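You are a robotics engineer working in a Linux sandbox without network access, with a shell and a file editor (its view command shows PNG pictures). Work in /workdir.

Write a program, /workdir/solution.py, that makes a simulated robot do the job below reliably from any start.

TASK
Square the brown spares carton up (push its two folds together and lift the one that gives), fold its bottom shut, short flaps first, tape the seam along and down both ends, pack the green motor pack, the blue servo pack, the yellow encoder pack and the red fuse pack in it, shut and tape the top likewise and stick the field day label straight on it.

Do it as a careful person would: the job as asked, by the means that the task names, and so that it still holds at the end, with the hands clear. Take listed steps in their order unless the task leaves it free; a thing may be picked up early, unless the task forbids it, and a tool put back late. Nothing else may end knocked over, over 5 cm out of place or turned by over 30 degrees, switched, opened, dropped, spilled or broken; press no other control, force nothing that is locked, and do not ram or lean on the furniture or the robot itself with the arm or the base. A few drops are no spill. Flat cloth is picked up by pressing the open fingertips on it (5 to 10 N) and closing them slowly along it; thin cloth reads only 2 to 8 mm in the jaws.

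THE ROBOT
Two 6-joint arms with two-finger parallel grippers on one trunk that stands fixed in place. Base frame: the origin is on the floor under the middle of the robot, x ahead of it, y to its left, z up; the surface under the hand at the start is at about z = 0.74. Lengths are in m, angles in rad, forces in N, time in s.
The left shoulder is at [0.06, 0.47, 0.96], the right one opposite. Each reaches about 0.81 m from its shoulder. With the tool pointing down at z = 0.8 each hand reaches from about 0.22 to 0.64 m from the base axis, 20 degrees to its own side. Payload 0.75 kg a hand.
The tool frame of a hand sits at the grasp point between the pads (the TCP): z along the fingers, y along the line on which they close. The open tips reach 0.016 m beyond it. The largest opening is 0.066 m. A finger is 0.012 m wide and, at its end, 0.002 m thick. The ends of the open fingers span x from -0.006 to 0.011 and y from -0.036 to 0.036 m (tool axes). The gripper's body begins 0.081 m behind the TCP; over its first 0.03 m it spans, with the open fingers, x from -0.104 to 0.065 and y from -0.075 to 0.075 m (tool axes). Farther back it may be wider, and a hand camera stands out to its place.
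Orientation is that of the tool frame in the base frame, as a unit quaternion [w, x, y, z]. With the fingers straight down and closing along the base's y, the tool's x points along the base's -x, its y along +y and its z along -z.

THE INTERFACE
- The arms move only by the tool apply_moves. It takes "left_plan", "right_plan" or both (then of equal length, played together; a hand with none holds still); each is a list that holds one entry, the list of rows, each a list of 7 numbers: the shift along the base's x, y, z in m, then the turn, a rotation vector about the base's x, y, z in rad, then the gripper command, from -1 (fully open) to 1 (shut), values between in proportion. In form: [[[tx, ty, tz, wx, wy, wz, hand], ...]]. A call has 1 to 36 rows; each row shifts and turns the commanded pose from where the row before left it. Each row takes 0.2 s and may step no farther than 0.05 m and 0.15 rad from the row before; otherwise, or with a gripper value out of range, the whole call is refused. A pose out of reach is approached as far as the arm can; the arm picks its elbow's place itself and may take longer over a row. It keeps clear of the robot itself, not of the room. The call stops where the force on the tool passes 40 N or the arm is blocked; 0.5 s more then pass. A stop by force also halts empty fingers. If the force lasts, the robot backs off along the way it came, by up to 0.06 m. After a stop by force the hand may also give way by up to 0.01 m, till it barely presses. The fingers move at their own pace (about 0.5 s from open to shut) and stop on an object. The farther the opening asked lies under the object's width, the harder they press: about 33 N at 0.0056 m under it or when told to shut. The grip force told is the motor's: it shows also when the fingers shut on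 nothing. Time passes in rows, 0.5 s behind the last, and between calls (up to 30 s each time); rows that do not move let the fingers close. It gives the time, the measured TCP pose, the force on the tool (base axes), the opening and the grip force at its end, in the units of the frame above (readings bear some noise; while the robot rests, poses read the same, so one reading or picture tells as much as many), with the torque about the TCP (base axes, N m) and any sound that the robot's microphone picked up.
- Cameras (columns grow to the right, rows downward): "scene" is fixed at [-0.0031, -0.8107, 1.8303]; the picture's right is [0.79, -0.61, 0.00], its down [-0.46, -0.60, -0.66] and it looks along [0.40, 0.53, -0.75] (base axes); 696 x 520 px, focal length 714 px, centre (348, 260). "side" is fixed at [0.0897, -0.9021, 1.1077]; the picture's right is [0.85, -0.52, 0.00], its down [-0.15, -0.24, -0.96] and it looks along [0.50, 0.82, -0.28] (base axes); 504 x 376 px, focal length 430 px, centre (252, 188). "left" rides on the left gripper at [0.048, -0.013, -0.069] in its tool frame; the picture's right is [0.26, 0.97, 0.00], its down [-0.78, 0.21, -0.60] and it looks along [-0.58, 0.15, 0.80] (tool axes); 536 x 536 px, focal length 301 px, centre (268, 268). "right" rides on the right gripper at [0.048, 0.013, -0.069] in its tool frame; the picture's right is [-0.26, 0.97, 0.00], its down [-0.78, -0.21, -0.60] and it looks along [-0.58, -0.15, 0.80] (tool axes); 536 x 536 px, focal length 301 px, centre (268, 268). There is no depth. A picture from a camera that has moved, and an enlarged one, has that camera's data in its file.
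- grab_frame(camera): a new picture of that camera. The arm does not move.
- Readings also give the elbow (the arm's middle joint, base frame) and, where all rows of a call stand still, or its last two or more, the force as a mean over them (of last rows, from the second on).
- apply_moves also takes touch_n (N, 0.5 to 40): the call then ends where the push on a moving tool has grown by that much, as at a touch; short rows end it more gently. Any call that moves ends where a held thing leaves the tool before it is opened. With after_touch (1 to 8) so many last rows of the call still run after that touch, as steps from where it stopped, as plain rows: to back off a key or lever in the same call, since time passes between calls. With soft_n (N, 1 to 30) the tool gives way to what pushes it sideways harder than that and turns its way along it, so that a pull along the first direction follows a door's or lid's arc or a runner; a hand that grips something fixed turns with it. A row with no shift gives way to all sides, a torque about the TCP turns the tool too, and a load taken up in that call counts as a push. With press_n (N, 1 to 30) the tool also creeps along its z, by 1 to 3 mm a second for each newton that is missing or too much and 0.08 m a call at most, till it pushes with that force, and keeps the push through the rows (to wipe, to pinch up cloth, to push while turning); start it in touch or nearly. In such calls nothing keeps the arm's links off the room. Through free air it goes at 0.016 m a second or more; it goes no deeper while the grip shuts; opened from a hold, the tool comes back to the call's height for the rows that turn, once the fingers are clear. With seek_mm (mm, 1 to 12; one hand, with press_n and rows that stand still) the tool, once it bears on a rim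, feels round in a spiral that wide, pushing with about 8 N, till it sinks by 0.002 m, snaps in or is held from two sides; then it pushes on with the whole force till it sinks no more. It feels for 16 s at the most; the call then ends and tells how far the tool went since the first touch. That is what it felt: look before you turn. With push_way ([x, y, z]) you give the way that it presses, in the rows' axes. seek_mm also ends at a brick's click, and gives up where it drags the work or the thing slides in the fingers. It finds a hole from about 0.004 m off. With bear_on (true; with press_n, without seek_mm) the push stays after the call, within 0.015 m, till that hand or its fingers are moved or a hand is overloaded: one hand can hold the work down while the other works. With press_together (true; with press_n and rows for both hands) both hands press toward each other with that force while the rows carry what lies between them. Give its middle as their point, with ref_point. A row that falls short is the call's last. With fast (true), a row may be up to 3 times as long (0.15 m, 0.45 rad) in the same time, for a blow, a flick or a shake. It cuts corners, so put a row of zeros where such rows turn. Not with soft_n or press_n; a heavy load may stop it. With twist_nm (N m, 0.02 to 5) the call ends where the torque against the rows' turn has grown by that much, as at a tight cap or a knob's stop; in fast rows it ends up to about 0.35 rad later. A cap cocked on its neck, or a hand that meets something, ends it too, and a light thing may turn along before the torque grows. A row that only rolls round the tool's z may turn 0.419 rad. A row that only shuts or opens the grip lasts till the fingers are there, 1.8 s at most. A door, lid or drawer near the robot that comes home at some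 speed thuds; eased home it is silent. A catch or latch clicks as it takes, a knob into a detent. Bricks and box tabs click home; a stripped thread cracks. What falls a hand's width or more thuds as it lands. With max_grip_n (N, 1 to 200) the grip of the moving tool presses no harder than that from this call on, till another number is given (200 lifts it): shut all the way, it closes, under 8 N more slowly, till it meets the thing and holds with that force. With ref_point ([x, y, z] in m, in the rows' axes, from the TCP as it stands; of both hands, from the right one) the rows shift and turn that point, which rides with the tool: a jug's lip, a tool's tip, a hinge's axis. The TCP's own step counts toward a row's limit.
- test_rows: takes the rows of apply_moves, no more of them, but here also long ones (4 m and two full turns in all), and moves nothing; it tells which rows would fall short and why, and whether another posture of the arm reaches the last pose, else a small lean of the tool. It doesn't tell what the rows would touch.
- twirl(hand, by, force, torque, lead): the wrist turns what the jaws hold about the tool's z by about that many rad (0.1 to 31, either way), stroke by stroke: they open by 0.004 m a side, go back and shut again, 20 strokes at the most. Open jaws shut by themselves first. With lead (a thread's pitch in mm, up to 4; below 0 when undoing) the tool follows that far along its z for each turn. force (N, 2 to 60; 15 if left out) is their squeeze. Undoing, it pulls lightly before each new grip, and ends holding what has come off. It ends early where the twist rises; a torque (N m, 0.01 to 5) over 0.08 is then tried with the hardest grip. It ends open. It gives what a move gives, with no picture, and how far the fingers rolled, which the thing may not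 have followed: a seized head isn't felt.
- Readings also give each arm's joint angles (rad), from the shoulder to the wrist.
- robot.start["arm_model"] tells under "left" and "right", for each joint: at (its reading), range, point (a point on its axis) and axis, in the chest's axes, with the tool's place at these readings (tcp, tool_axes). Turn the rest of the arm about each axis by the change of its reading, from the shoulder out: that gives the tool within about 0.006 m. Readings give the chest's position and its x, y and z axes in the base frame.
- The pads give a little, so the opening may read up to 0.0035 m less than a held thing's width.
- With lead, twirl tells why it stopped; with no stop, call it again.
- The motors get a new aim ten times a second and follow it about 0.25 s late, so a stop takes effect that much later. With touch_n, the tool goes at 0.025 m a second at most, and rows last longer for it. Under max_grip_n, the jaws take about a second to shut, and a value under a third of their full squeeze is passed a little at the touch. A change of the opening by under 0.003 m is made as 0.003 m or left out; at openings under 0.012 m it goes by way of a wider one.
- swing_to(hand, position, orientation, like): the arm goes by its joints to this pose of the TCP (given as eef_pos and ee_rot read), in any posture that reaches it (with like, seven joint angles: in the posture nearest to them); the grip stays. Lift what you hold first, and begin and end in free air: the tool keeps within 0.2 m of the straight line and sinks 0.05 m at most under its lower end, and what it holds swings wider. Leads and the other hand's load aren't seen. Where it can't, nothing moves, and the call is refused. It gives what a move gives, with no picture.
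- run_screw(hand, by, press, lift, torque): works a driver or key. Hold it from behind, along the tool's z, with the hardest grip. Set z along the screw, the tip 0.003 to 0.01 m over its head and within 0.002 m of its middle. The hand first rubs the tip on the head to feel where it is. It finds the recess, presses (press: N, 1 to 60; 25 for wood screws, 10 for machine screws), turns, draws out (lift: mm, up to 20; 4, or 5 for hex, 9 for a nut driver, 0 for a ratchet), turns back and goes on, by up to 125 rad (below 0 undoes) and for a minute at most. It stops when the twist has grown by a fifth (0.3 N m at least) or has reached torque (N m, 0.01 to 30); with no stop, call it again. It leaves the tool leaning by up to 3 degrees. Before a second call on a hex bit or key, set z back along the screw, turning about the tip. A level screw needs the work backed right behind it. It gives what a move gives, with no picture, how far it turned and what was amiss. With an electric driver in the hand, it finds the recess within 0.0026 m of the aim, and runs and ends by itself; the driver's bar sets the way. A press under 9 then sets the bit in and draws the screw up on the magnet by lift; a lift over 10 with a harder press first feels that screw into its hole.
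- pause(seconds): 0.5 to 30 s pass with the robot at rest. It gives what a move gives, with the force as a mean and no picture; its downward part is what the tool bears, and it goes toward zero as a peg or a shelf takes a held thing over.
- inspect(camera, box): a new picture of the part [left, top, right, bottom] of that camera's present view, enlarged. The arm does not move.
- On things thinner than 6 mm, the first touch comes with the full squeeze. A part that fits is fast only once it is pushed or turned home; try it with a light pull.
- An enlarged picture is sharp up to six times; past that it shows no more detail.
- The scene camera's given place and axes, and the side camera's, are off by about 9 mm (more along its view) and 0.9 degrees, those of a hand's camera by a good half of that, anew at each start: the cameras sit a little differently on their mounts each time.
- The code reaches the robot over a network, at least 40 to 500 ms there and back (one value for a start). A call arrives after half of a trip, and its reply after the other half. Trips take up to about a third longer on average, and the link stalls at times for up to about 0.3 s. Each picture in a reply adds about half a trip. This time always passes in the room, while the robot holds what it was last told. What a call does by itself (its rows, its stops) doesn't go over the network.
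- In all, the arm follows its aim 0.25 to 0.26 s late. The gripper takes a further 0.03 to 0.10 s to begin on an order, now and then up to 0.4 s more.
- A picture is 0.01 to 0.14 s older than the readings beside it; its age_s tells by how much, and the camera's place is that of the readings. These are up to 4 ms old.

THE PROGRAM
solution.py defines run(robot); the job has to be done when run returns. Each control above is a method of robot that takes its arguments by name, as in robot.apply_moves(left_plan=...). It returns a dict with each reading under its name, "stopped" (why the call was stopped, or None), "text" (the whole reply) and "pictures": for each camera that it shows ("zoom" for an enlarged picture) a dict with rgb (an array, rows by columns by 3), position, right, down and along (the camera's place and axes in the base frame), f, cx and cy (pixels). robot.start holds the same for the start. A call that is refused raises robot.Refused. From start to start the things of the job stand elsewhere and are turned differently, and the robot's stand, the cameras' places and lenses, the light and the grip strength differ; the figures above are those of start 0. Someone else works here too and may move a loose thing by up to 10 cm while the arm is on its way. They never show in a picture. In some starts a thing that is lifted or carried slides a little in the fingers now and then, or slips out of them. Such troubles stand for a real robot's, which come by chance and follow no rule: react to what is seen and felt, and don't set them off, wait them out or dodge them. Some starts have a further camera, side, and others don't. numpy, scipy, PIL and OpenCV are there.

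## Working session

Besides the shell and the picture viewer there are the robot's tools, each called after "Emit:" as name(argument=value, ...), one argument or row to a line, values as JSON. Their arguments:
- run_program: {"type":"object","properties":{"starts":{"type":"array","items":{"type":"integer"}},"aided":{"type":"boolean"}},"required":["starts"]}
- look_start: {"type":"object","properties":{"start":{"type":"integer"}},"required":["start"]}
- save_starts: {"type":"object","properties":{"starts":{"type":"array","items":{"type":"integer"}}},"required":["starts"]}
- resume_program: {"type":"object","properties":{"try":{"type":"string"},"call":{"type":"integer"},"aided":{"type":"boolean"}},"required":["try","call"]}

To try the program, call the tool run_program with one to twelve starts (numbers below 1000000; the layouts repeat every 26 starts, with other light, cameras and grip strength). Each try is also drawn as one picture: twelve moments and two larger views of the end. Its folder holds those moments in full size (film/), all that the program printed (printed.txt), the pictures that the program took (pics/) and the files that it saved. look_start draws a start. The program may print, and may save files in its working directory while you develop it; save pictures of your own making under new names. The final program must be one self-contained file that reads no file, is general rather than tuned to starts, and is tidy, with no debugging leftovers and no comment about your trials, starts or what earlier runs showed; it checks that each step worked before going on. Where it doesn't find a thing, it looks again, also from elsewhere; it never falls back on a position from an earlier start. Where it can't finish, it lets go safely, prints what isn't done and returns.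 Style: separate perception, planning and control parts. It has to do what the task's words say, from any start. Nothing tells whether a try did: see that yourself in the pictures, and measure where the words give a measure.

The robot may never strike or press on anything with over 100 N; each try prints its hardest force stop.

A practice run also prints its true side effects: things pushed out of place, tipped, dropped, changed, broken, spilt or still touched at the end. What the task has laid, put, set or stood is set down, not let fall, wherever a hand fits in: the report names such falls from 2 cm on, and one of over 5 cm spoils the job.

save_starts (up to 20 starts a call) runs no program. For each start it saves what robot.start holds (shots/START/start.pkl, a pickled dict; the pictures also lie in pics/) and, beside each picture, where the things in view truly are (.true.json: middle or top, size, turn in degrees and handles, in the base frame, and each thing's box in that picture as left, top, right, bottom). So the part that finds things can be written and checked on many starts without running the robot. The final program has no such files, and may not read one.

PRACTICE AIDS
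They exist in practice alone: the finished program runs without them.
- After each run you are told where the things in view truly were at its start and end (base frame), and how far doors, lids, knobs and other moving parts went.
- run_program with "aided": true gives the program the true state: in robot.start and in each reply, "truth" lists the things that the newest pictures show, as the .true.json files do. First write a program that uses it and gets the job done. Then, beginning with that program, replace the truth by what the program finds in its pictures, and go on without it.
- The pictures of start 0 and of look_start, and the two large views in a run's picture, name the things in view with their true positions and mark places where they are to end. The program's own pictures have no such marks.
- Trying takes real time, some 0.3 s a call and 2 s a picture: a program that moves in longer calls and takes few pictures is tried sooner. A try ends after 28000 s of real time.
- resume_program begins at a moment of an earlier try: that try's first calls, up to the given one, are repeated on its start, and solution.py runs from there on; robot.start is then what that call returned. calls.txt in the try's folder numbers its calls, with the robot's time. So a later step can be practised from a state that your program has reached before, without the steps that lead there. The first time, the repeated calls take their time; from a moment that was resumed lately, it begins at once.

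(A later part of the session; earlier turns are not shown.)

View /workdir/v/a.png

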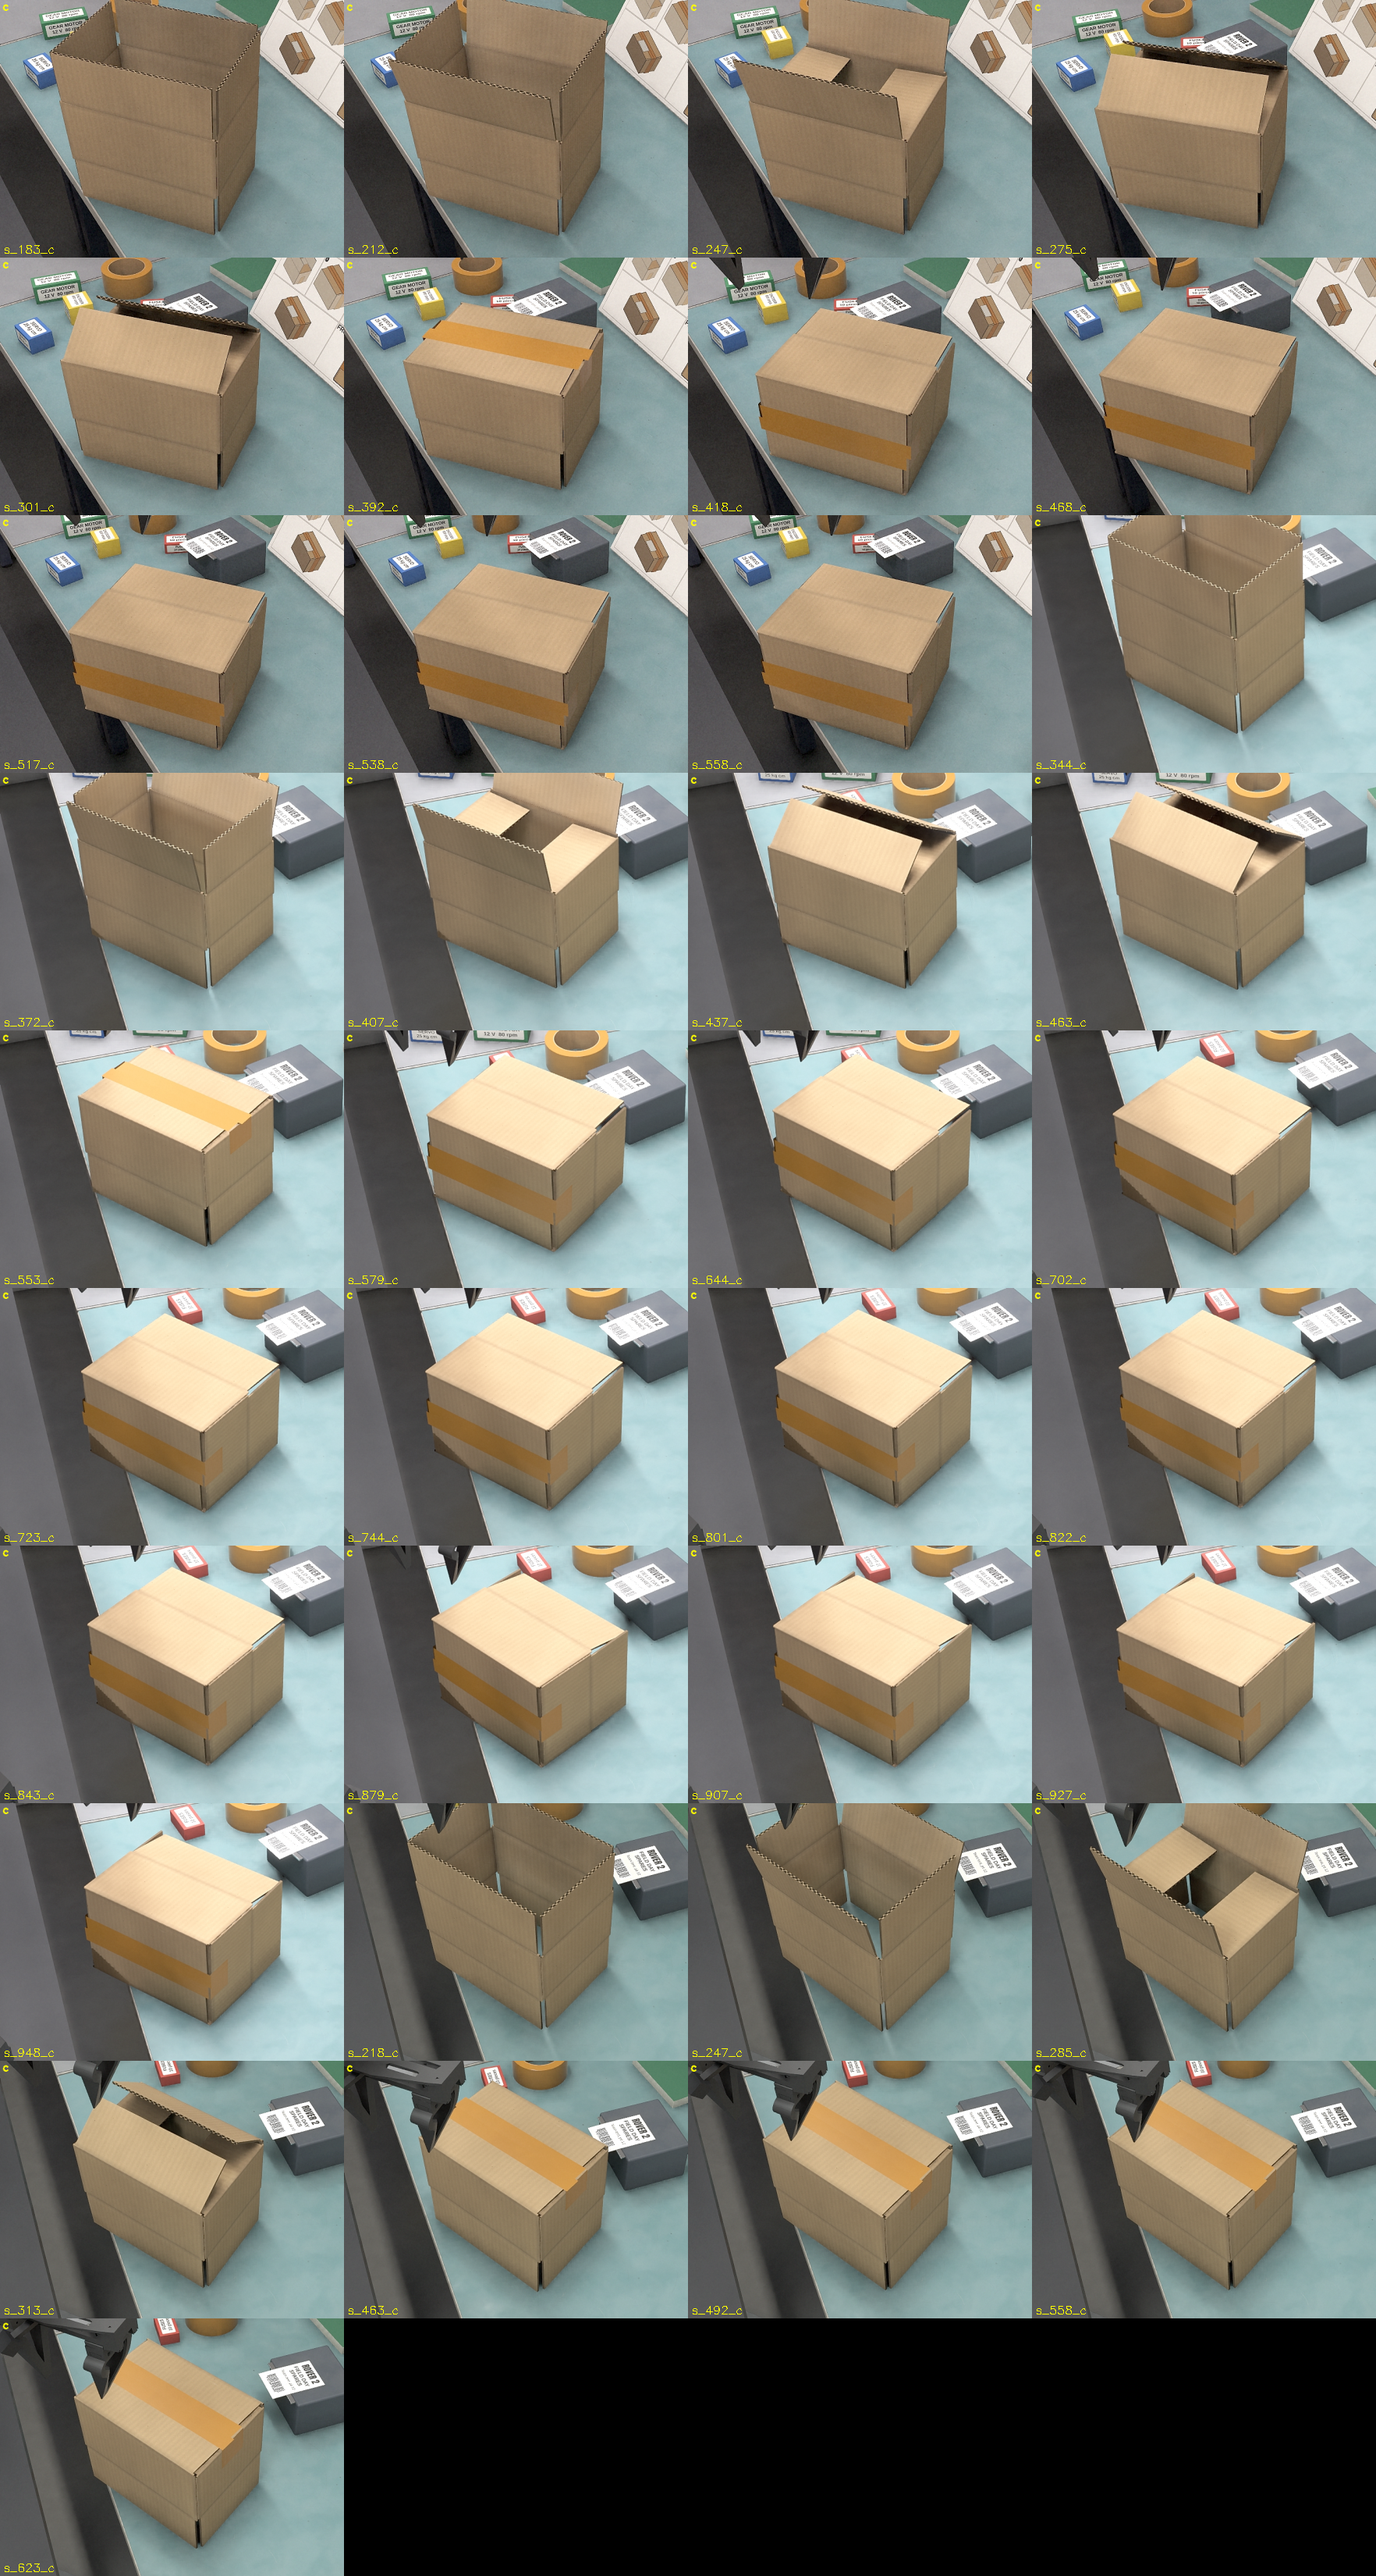

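```bash
cd /workdir; wc -l src/*.py; cat src/j_job.py
```

```text
   259 src/a_geom.py
   199 src/b_things.py
   161 src/c_view.py
   436 src/d_see.py
   368 src/e_moves.py
   582 src/f_plan.py
   218 src/g_rig.py
   199 src/h_hands.py
   555 src/j_job.py
   166 src/y_dev.py
  3143 total


# ======================================================================
# Control: the job
# ======================================================================


class Job:
    """The steps of the job. Each one checks its result, and can be begun again after trouble."""

    def __init__(self, robot):
        self.troubles = (Trouble, robot.Refused)
        self.rig = Rig(robot)
        self.planner = Planner({side: self.rig[side].model for side in SIDES}, None)
        self.hands = Hands(self.rig, self.planner)
        self.eyes = Eyes(robot, self.rig)
        self.scout = Scout(self.eyes, self.hands)
        self.work = None  # the frame in which the carton is best worked on
        self.in_hand = None  # the name of what a hand holds, with its grasp
        self.gun_place = None  # the frame in which the tape gun was found
        self.peeled = None  # the way in which a hand holds the label
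        self.mistaped = 0  # how often a strip of tape has come out wrong; the next one is run a little differently
        self.tries = 0  # how often the present step has been begun before

    @property
    def things(self):
        return self.planner.world.things

    @property
    def carton(self):
        return self.things["carton"]

    def steps(self):
        return [("finding the things", self.scout.survey),
                ("making room", self.make_room),
                ("squaring the carton up", self.square),
                ("standing it bottom up", self.stand),
                ("folding its bottom shut", self.fold),
                ("taping its bottom", self.tape),
                ("turning it over", self.turn_over),
                ("opening its top wide", self.spread),
                *[("packing the " + TITLES[name], functools.partial(self.pack, name)) for name in PACKS],
                ("folding its top shut", self.fold),
                ("taping its top", self.tape),
                ("sticking the label on", self.label),
                ("clearing the hands", self.finish)]

    def attempt(self, words, step):
        for self.tries in range(7):
            try:
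                step()
                return True
            except self.troubles as trouble:
                print("Trouble in %s: %s." % (words, trouble))
                self.recover()
        return False

    def recover(self):
        """Draw the hands clear, and set down what they hold."""
        actions = [functools.partial(action, side) for action in (self.hands.withdraw, self.hands.take_over) for side in SIDES]
        for action in actions + [self.unload] * 3:
            try:
                action()
            except self.troubles as trouble:
                print("Trouble in drawing clear: %s." % trouble)

    def unload(self):
        """Put back what a hand has taken, unless the jaws have lost it."""
        if self.in_hand:
            name, grasp = self.in_hand
            if self.rig[grasp.side].gap < (0.01 if name == "gun" else grasp.block.size[1] - 0.0045):
                self.scout.fallen[name] = vec(*self.rig[grasp.side].pose.p[:2], TABLE)
                self.let_go(grasp.side)
            elif name == "gun":
                self.return_gun()
            else:
                self.put(name, grasp, grasp.block)

    def let_go(self, side):
        self.hands.hold(side)
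        self.in_hand = self.planner.world.lifted = None

    def approach(self, name, plan):
        """Bring the hands to the start of the move that plan() gives for a thing, seeing that it still lies there."""
        for _ in range(4):
            move, before = plan(), self.things[name]
            self.hands.begin(move)
            if self.scout.stays(name, list(move.paths)):
                if self.things[name] is not before:
                    move = plan()
                    self.hands.begin(move)
                return move
        raise Trouble("the %s doesn't stay put" % TITLES[name])

    def reach(self, paths, speed=0.15):
        """Go along paths in free air, and make sure to be at their ends."""
        self.rig.go(paths, speed)
        self.rig.settle(list(paths))
        self.expect(paths, 0.01, "a hand is held up on its way")

    def expect(self, sides, tolerance, complaint):
        if any(self.rig[side].pose.gap(self.rig[side].aim)[0] > tolerance for side in sides):
            raise Trouble(complaint)

    def finish(self):
        for side in SIDES:
            self.hands.rest(side)

    # ---- the packs

    def take(self, name, side, stowing=False):
        grasp = self.approach(name, lambda: self.planner.grasp(name, side, self.things[name], stowing))
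        self.reach(part(grasp, 1, 2))
        self.rig.go(part(grasp, 2), 0.06)
        self.rig.settle([side], (0.004,))
        self.expect([side], 0.008, "the hand doesn't get down to the " + TITLES[name])
        self.rig.set_jaws(side, min(grasp.block.size[:2]) - 0.008)
        misses = np.abs(self.rig[side].gap - 0.001 - grasp.block.size[:2])
        if misses.min() > 0.006:
            self.rig.set_jaws(side, grasp.gap)
            raise Trouble("the jaws missed the " + TITLES[name])
        if misses[0] < misses[1] - 0.003:
            grasp = grasp._replace(block=Block(grasp.block.pose, grasp.block.size[[1, 0, 2]]))
        beyond = grasp.block.pose.inv()(self.rig[side].pose.p) - grasp.grip.p
        grasp = grasp._replace(grip=grasp.grip.shifted(X * beyond))
        self.hands.hold(side, Block(Pose(), grasp.block.size), grasp.grip)
        self.in_hand = name, grasp
        self.planner.world.lifted = name
        self.rig.go({side: grasp.paths[side][1::-1]}, 0.1)
        return grasp

    def lower(self, grasp, path):
        """Set a held pack down along a path, and leave it. It touches down early if it has slid in the jaws."""
        side = grasp.side
        self.hands.travel(side, path)
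        self.reach({side: path[1]}, 0.1)
        self.rig.go({side: path[2].pushing(-Z)}, 0.04)
        self.expect([side], 0.024, "the pack doesn't get down to its place")
        self.rig.go({side: path[2].shifted(Z * max(self.rig[side].pose.p[2] - path[2].p[2] - 0.004, 0))})
        self.rig.set_jaws(side, grasp.block.size[1] + 0.009)
        self.let_go(side)
        self.rig.go({side: path[1::-1]}, 0.1)

    def put(self, name, grasp, block):
        self.lower(grasp, descent(block.pose * grasp.grip))
        self.things[name] = block
        self.scout.locate(name, sights=self.scout.sights([grasp.side]))

    def set_aside(self, name, traffic):
        grasp = self.take(name, "left")
        self.put(name, grasp, self.planner.parking(name, grasp, traffic))

    def hand_over(self, name, side):
        for _ in range(3):
            if other := self.planner.blocking(name, side):
                self.set_aside(other, np.array([(*MIDDLE, 0.15)]))
        grasp = self.take(name, side)
        self.put(name, grasp, self.planner.handing_over(name, grasp))

    def park(self, traffic):
        """Move the packs that are in the way."""
        planner = self.planner
        for _ in range(12):
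            names = [name for name in PACKS if planner.in_the_way(name, traffic, self.work)]
            if not names:
                return
            name, side = planner.first_to_move(names)
            if side == "right":
                self.hand_over(name, side)
            else:
                self.set_aside(name, traffic)
        raise Trouble("the packs can't be got out of the way")

    def stow(self, name, shift):
        """Put a pack in its place in the carton, aiming so far off along the seam; returns the sizes of all in there."""
        def plan():
            release = stowed(self.carton, name, sizes)[0].shifted(shift * self.carton.frame.R[:, 1])
            return Move({"right": descent(release * grasp.grip, 0.16)}, 0)

        planner = self.planner
        if not planner.can(planner.grasp, name, "right", self.things[name], True):
            self.hand_over(name, "left")
        grasp = self.take(name, "right", True)
        sizes = {other: block.size for other, block in {**planner.world.packed, name: grasp.block}.items()}
        self.lower(grasp, self.approach("carton", plan).paths["right"])
        self.things[name] = Block(stowed(self.carton, name, sizes)[1].pose, sizes[name])
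        return sizes

    def pack(self, name):
        """Stow a pack, and try again if it doesn't lie where the short flaps pass it with room to spare."""
        shift = 0.0
        for _ in range(3):
            sizes = self.stow(name, shift)
            block = self.things[name] = self.scout.look_inside(name) or self.scout.locate(name)
            lying = Block(self.carton.frame.inv() * block.pose, block.size)
            astray = stowed(self.carton, name, sizes)[1].distance(block.corners()).max()
            if astray < 0.008 * min(self.tries, 3):
                del self.things[name]
                self.planner.world.packed[name] = lying
                return
            shift -= 0.6 * float(np.clip(lying.pose.p[1], -0.01, 0.01))
        raise Trouble("the %s doesn't lie in its place" % TITLES[name])

    # ---- the carton

    def make_room(self, staying=0.3):
        """Clear the packs away, and drag the flat carton to where both hands can square it up."""
        planner = self.planner
        self.work = self.work or planner.work_place()
        for _ in range(8):
            way = planner.way(self.carton, planner.squaring_place(self.carton, staying))
            self.park(planner.traffic(way, self.work))
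            if len(way) == 1:
                return
            move = self.approach("carton", lambda: planner.drag(self.carton, way[1]))
            self.rig.go(part(move, 1, 2))
            self.rig.go(part(move, 2, -2), 0.05, 0.25)
            self.rig.go(part(move, -2))
            self.things["carton"] = way[1]
            self.scout.locate("carton")
            staying += 0.25 * (len(way) == 2)
        raise Trouble("the flat carton doesn't get to its place")

    def square(self):
        if self.scout.locate("carton").angle < rad(20):
            self.make_room(0.8)
        if self.carton.angle < rad(86):
            self.raise_walls((-0.0007, 0.0008, -0.002)[self.tries % 3])
            if self.scout.locate("carton").angle < rad(86):
                raise Trouble("the carton doesn't stay square")

    def raise_walls(self, above):
        """Push the two folds together so that the right one rises, and bend the walls on past square till they stay."""
        def push(forces, speed):
            """Push with these forces at these angles; returns how far apart the fingertips then are."""
            rig.go({"left": [at_fold(left, "left", STOP_AT_FOLD, 0.002, inward=0.6 * force) for force in forces.values()],
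                    "right": [at_rising_fold(right, rise, force, above=above) for rise, force in forces.items()]}, speed)
            return norm(rig["left"].pose(TIP) - arm.pose(TIP))

        def rising(low, high):
            return {rise: force for rise, force in FOLD_PUSH.items() if low < rise <= high}

        rig, arm = self.rig, self.rig["right"]
        self.approach("carton", lambda: Move(squaring(self.carton.frame), 0))
        frame, angle = self.carton.frame, math.degrees(self.carton.angle if self.carton.angle > rad(20) else FLAT)
        rig.go({side: at_fold(frame, side, x, 0.015) for side, x in BESIDE_FOLDS.items()})
        rig.go({side: at_fold(frame, side, x, 0, down=2) for side, x in BESIDE_FOLDS.items()}, 0.03)
        left, right = (frame.shifted(Z * (rig[side].pose(TIP)[2] - TABLE)) for side in SIDES)
        rig.go({"left": at_fold(left, "left", BESIDE_FOLDS["left"], 0.004)})
        self.reach({"left": at_fold(left, "left", STOP_AT_FOLD, 0.002),
                    "right": at_rising_fold(right, angle, outside=0.015, above=above)}, 0.05)
        if angle < 20:
            rig.go({"right": at_rising_fold(right, angle, 2, outside=-0.008, above=above)}, 0.03)
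            right = right * Pose(X * ((arm.pose.p - arm.aim.p) @ frame.R[:, 0] - 0.008))
        span = push({angle: 3}, 0.04)
        if angle < 20 and span - push(rising(0, 30), 0.025) < 0.01:
            push({2: 6, angle: 0}, 0.04)
            raise Trouble("the fold doesn't give")
        push(rising(max(angle, 30), 90) or {90: 3}, 0.045)
        self.things["carton"] = Sleeve(frame, rad(88))
        self.press_top_fold(right)
        rig.go({"left": leaving_fold(left)})
        rig.go({"right": [at_rising_fold(right, rise, 2, 8) for rise in OVERBEND]}, 0.06)
        rig.pause(8)
        rig.go({"right": [at_rising_fold(right, rise, above=0.004) for rise in OVERBEND[::-1]]}, 0.06)
        self.leave_top_fold(right)

    def press_top_fold(self, frame):
        """Bear down on the raised fold, so that the carton stays put while it is bent on."""
        arm = self.rig["right"]
        for rise in (90, 94, 98):
            self.rig.go({"right": at_rising_fold(frame, rise, 2, 8)})
            if arm.aim.p[2] - arm.pose.p[2] < 0.007:
                return
            self.rig.go({"right": at_rising_fold(frame, rise, 3, above=0.002)}, 0.03)
        raise Trouble("the fingers slide off the raised fold")

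    def leave_top_fold(self, frame):
        """Lift the right fingers off. If they don't part, they are wedged in the fold, and the left ones strip it off."""
        rig = self.rig
        rig.go({"right": at_rising_fold(frame, 88, above=0.03)}, 0.06)
        rig.set_jaws("right", 0.016)
        stripping = self.planner.stripping(frame) if rig["right"].gap < 0.006 else []
        if stripping:
            rig.go({"left": stripping}, 0.08)
        rig.go({"right": at_rising_fold(frame, 88, above=0.08)}, 0.06)
        if stripping:
            rig.go({"left": stripping[::-1]}, 0.08)

    def carry(self, goal, plan, rivals=()):
        """Take the carton between both hands, and set it down as the goal, by the move that the plan gives for it."""
        def gripped():
            return abs(norm(rig["left"].pose(TIP) - rig["right"].pose(TIP)) - 2 * END) < 0.015

        rig = self.rig
        move = self.approach("carton", lambda: plan(self.carton)[0])
        self.reach(part(move, 1, 2))
        for first, last in ((2, 4), (4, 5)):
            rig.go(part(move, first, last), 0.05)
            if not gripped():
                rig.go({side: path[3:0:-1] for side, path in move.paths.items()}, 0.05)
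                raise Trouble("the hands haven't got the carton between them")
        rig.go(part(move, 5, -3), 0.06, 0.4)
        rig.go(part(move, -3, -2), 0.04)
        self.things["carton"] = goal
        rig.go(part(move, -2), 0.1)
        self.scout.locate("carton", rivals=rivals)

    def slide(self, frame):
        self.carry(self.carton.moved(frame), lambda carton: self.planner.sliding(carton, frame))

    def arrange(self, plan, slack=1.0):
        """Slide the carton back to its work place if it has strayed, or if a plan for it fails where it stands.

        A carton that isn't quite square turns a little between the hands, which the next slide makes up for.
        """
        planner, goal = self.planner, self.work
        for times in (slack, slack + 0.5, slack + 1):
            distance, angle = self.carton.frame.gap(self.work)
            if distance < 0.015 * times and angle < rad(5 * times) and planner.can(plan, self.carton):
                return
            if planner.can(planner.sliding, self.carton, goal):
                self.slide(goal)
                goal = goal.turned(turn(Z, np.clip(wrap(self.work.yaw - self.carton.frame.yaw), -0.06, 0.06)))

    def stand(self):
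        if self.tries and isinstance(self.carton, Sleeve):
            self.square()
        if isinstance(self.carton, Sleeve):
            axis = self.work.shifted(Z * (FLAP + TALL / 2))
            self.carry(Carton(self.work, True, (0, 0, 0, 0)), lambda sleeve: self.planner.rolling(sleeve, axis, (90,)),
                       [Sleeve(self.work * Pose(R=turn(Z, rad(-90))), rad(90))])
        if isinstance(self.carton, Sleeve):
            raise Trouble("the carton doesn't stand")

    def turn_over(self):
        if self.carton.inverted:
            goal = Carton(self.work, False, (0, 0, 0, 0))
            plan = functools.partial(self.planner.rolling, goal=clamp_axis(goal), rolls=(180, -180))
            self.arrange(plan)
            self.carry(goal, plan)

    def bend(self, bending, seconds, flaps, rest):
        """Bend two flaps, and hold them for a while; returns their angles as they then rest."""
        plan = functools.partial(self.planner.on_flaps, bending)
        self.arrange(plan, 1 if self.tries else 1.7)
        move = self.approach("carton", lambda: plan(self.carton))
        self.things["carton"] = self.carton.bent(flaps, rad(rest))
        self.reach(part(move, 1, 2))
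        self.rig.push(part(move, 2, -3), 0.045)
        self.rig.pause(seconds)
        self.rig.go(part(move, -3), 0.08)
        return np.degrees(self.scout.locate("carton").flaps[flaps])

    def spread(self):
        rest = -STAY * spread_angle(self.carton)
        if self.scout.locate("carton").flaps[LONG_FLAPS].max() > rad(-30):
            if self.bend(spreading, 3, LONG_FLAPS, rest).max() > rest + 26:
                raise Trouble("a long flap doesn't stay out")

    def fold(self):
        """Fold the short flaps down, unless a long one lies over them already, and then the long ones."""
        flaps = np.degrees((self.scout.locate("carton") if self.tries else self.carton).flaps)
        if flaps[SHORT_FLAPS].min() < 60 or flaps[LONG_FLAPS].max() < 40:
            self.spread()
            if self.bend(folding_short, 10, SHORT_FLAPS, 90).min() < 60:
                raise Trouble("a short flap doesn't stay down")
        if self.bend(folding_long, 8, LONG_FLAPS, 48).min() < 28:
            raise Trouble("a long flap doesn't stay down")

    # ---- the tape

    def set_gun_right(self):
        """See that the gun lies so that it can be taken; after a fall it may not."""
        rig, planner = self.rig, self.planner
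        for _ in range(6):
            gun = self.scout.locate("gun")
            self.gun_place = self.gun_place or gun.frame
            if gun.up > 0 and planner.can(planner.gun_grasp, self.carton.moved(self.work)):
                return
            move = self.approach("gun", lambda: planner.gun_righting(self.gun_place))
            self.reach(part(move, 1, 3))
            rig.set_jaws("right", move.pinch)
            try:
                rig.go(part(move, 3, -2), 0.06, 0.3)
            finally:
                rig.set_jaws("right", move.gap)
            rig.go(part(move, -2), 0.08)
            self.things["gun"] = move.gun
        raise Trouble("the tape gun doesn't lie so that it can be taken")

    def take_gun(self):
        grasp = self.approach("gun", lambda: self.planner.gun_grasp(self.carton))
        self.reach(part(grasp, 1, 2))
        self.rig.go(part(grasp, 2), 0.05)
        self.rig.set_jaws("right", 0)
        if abs(self.rig["right"].gap - self.things["gun"].handle.size[1]) > 0.0045:
            self.rig.set_jaws("right", grasp.gap)
            raise Trouble("the jaws missed the tape gun")
        self.hold_gun(grasp)
        self.rig.go(part(grasp, 1, 2), 0.08)
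        self.hold_gun(grasp._replace(grip=sagged(grasp.grip, 0.5)))

    def hold_gun(self, grasp):
        self.hands.hold("right", Gun(Pose()), grasp.grip, GUN_WEIGHT, GUN_BALANCE)
        self.in_hand = "gun", grasp
        self.planner.world.lifted = "gun"

    def sight_gun(self):
        """See how the gun lies in the hand, which the left hand faces."""
        hand, grasp = self.rig["right"].pose, self.in_hand[1]
        gun = find_held_gun([self.eyes.read(self.eyes.view(camera)) for camera in ("left", "scene")],
                            Gun(hand * grasp.grip.inv()))
        if gun is None:
            raise Trouble("the tape gun is not to be seen in the hand")
        self.hold_gun(grasp._replace(grip=gun.frame.inv() * hand))

    def return_gun(self):
        move = self.planner.gun_return(self.gun_place, self.in_hand[1].grip)
        path = move.paths["right"]
        self.hands.travel("right", path[1:])
        self.reach({"right": path[1]})
        self.rig.go({"right": path[2]}, 0.04)
        self.things["gun"] = Gun(move.frame)
        self.let_go("right")
        self.rig.go({"right": path[2].shifted(-Z * 0.002)})
        self.rig.set_jaws("right", move.gap)
        self.rig.go({"right": path[1::-1]}, 0.1)

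    def roll(self, run, speed, spin=0.6, lower=0.0):
        path = taping(self.carton, self.in_hand[1].grip, [run])
        self.rig.go({"right": [pose.shifted(-Z * lower) for pose in path]}, speed, spin)

    def meet(self, run, lower=0.0):
        """Press the roller on an end of the carton, and take the carton to be where the roller comes to rest.

        Once the gun pries the jaws apart, it is not the carton that lets the hand go on.
        """
        arm, roller = self.rig["right"], self.in_hand[1].grip.inv()(GUN_ROLLER)
        seam, gap = self.carton.frame.R[:, 1], arm.gap
        for _ in range(3):
            self.roll(run, 0.03, lower=lower)
            if arm.gap > gap + 0.0009:
                break
            beyond = (arm.pose(roller) - arm.aim(roller)) @ seam
            self.things["carton"] = self.carton.moved(self.carton.frame.shifted(beyond * seam))
            if abs(beyond) < 0.003:
                break

    def run_tape(self):
        """Hold the flaps shut with the left hand, and run the gun up one end, along the seam and down the other end."""
        def plan():
            return Move({"right": taping(self.carton, self.in_hand[1].grip), "left": holding_flaps(self.carton)}, MAX_GAP)

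        rig = self.rig
        self.approach("carton", plan)
        self.sight_gun()
        self.hands.begin(plan())
        holding = holding_flaps(self.carton)
        rig.go({"left": holding[1]})
        rig.go({"left": holding[2]}, 0.05)
        self.things["carton"] = self.carton.bent(LONG_FLAPS, rad(70))
        self.reach({"right": taping(self.carton, self.in_hand[1].grip, ["come"])}, 0.06)
        seen = self.carton.frame
        self.meet("meet near end")
        self.roll("climb", 0.03)
        self.things["carton"] = self.carton.moved(seen * Pose(Y * min(seen.inv()(self.carton.frame.p)[1], 0.003)))
        aside = holding_aside(self.carton)
        rig.go({"left": rig["left"].aim.slack().shifted(Z * 0.03 + self.carton.frame.R[:, 1] * 0.01)}, 0.06)
        rig.set_jaws("left", 0)
        rig.go({"left": aside}, 0.06)
        self.roll("run", 0.04)
        sunk = float(np.clip(rig["right"].aim.p[2] - rig["right"].pose.p[2] - 0.004, 0, 0.008))
        sunk += (0, -0.006, 0.005)[self.mistaped % 3]
        self.roll("round", 0.02, lower=sunk)
        rig.settle(["right"], (0.0015,))
        self.meet("meet far end", sunk)
        for run in ("cut", "cut deeper", "cut deepest"):
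            self.roll(run, 0.02, 0.2, sunk)
            if "snap" in rig.heard:
                break
        self.roll("draw off", 0.02, 0.2, sunk)
        self.things["carton"] = self.carton.folded(90, 90, 90, 90)
        rig.go({"left": aside[0].shifted(Z * 0.05)}, 0.06)
        self.roll("leave", 0.12)

    def tape(self):
        if not self.in_hand:
            self.set_gun_right()
            self.arrange(self.planner.gun_grasp)
            self.take_gun()
        self.run_tape()
        self.return_gun()
        self.scout.locate("carton")
        if not all(tape_shown(self.scout.look_at_end(side), self.carton, side) for side in SIDES):
            self.things["carton"] = self.carton.bent(LONG_FLAPS, rad(90))
            self.mistaped += 1
            raise Trouble("the tape doesn't run all along the seam and down both ends")

    # ---- the label

    def peel(self):
        """Pinch the label's free end, and draw it off the feeder."""
        planner = self.planner
        self.scout.locate("feeder")
        goal = planner.labelling_place()
        if goal is not self.carton:
            self.slide(goal.frame)
        self.scout.locate("feeder", [planner.labelling()[0].side])
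        way = self.approach("feeder", lambda: planner.labelling()[0])
        self.reach(part(way, 1, 2))
        self.reach(part(way, 2, 3), 0.04)
        self.rig.set_jaws(way.side, 0)
        self.rig.go(part(way, 3), 0.03)
        self.hands.hold(way.side, Block(Pose(-Z * 0.025), LABEL + Z * 0.05), label_grip(20, way.flip, way.skew))
        self.peeled = way

    def stick(self, way):
        """Lay the label down, and press it on with the other hand as the first one lets go."""
        def plan():
            return Move({side: laying(label_place(self.carton, side), way.flip, way.skew)}, 0)

        rig, side, other = self.rig, way.side, OTHER[way.side]
        path = self.approach("carton", plan).paths[side]
        self.reach({side: path[1]}, 0.05)
        rig.go({side: path[2:4]}, 0.03)
        self.hands.hold(side)
        dabs = [dabbing(label_place(self.carton, side), x, way.tilt) for x in (0.031, 0.005, -0.033)]
        self.hands.travel(other, [dabs[0][0].shifted(Z * 0.05)] + sum(dabs, []), 0.03, other_stays=True)
        rig.go({other: dabs[0] + dabs[1][:2]}, 0.04)
        rig.set_jaws(side, 0.008)
        self.peeled = None
        rig.go({side: path[4:]}, 0.03)
        rig.go({other: dabs[1][2:] + dabs[2] + [dabs[2][0].shifted(Z * 0.08)]}, 0.04)

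    def label(self):
        if not self.peeled and (not self.tries or self.scout.look_at_label() is None):
            self.peel()
        if self.peeled:
            self.stick(self.peeled)
        askew = self.scout.look_at_label()
        if askew is None:
            raise Trouble("the label is not on the carton")
        if askew > rad(10):
            raise Trouble("the label is not straight")


def run(robot):
    job = Job(robot)
    steps = job.steps()
    for k, (words, step) in enumerate(steps):
        if not job.attempt(words, step):
            print("Not done: " + ", ".join(words for words, _ in steps[k:]) + ".")
            return
    print("The job is done.")
```

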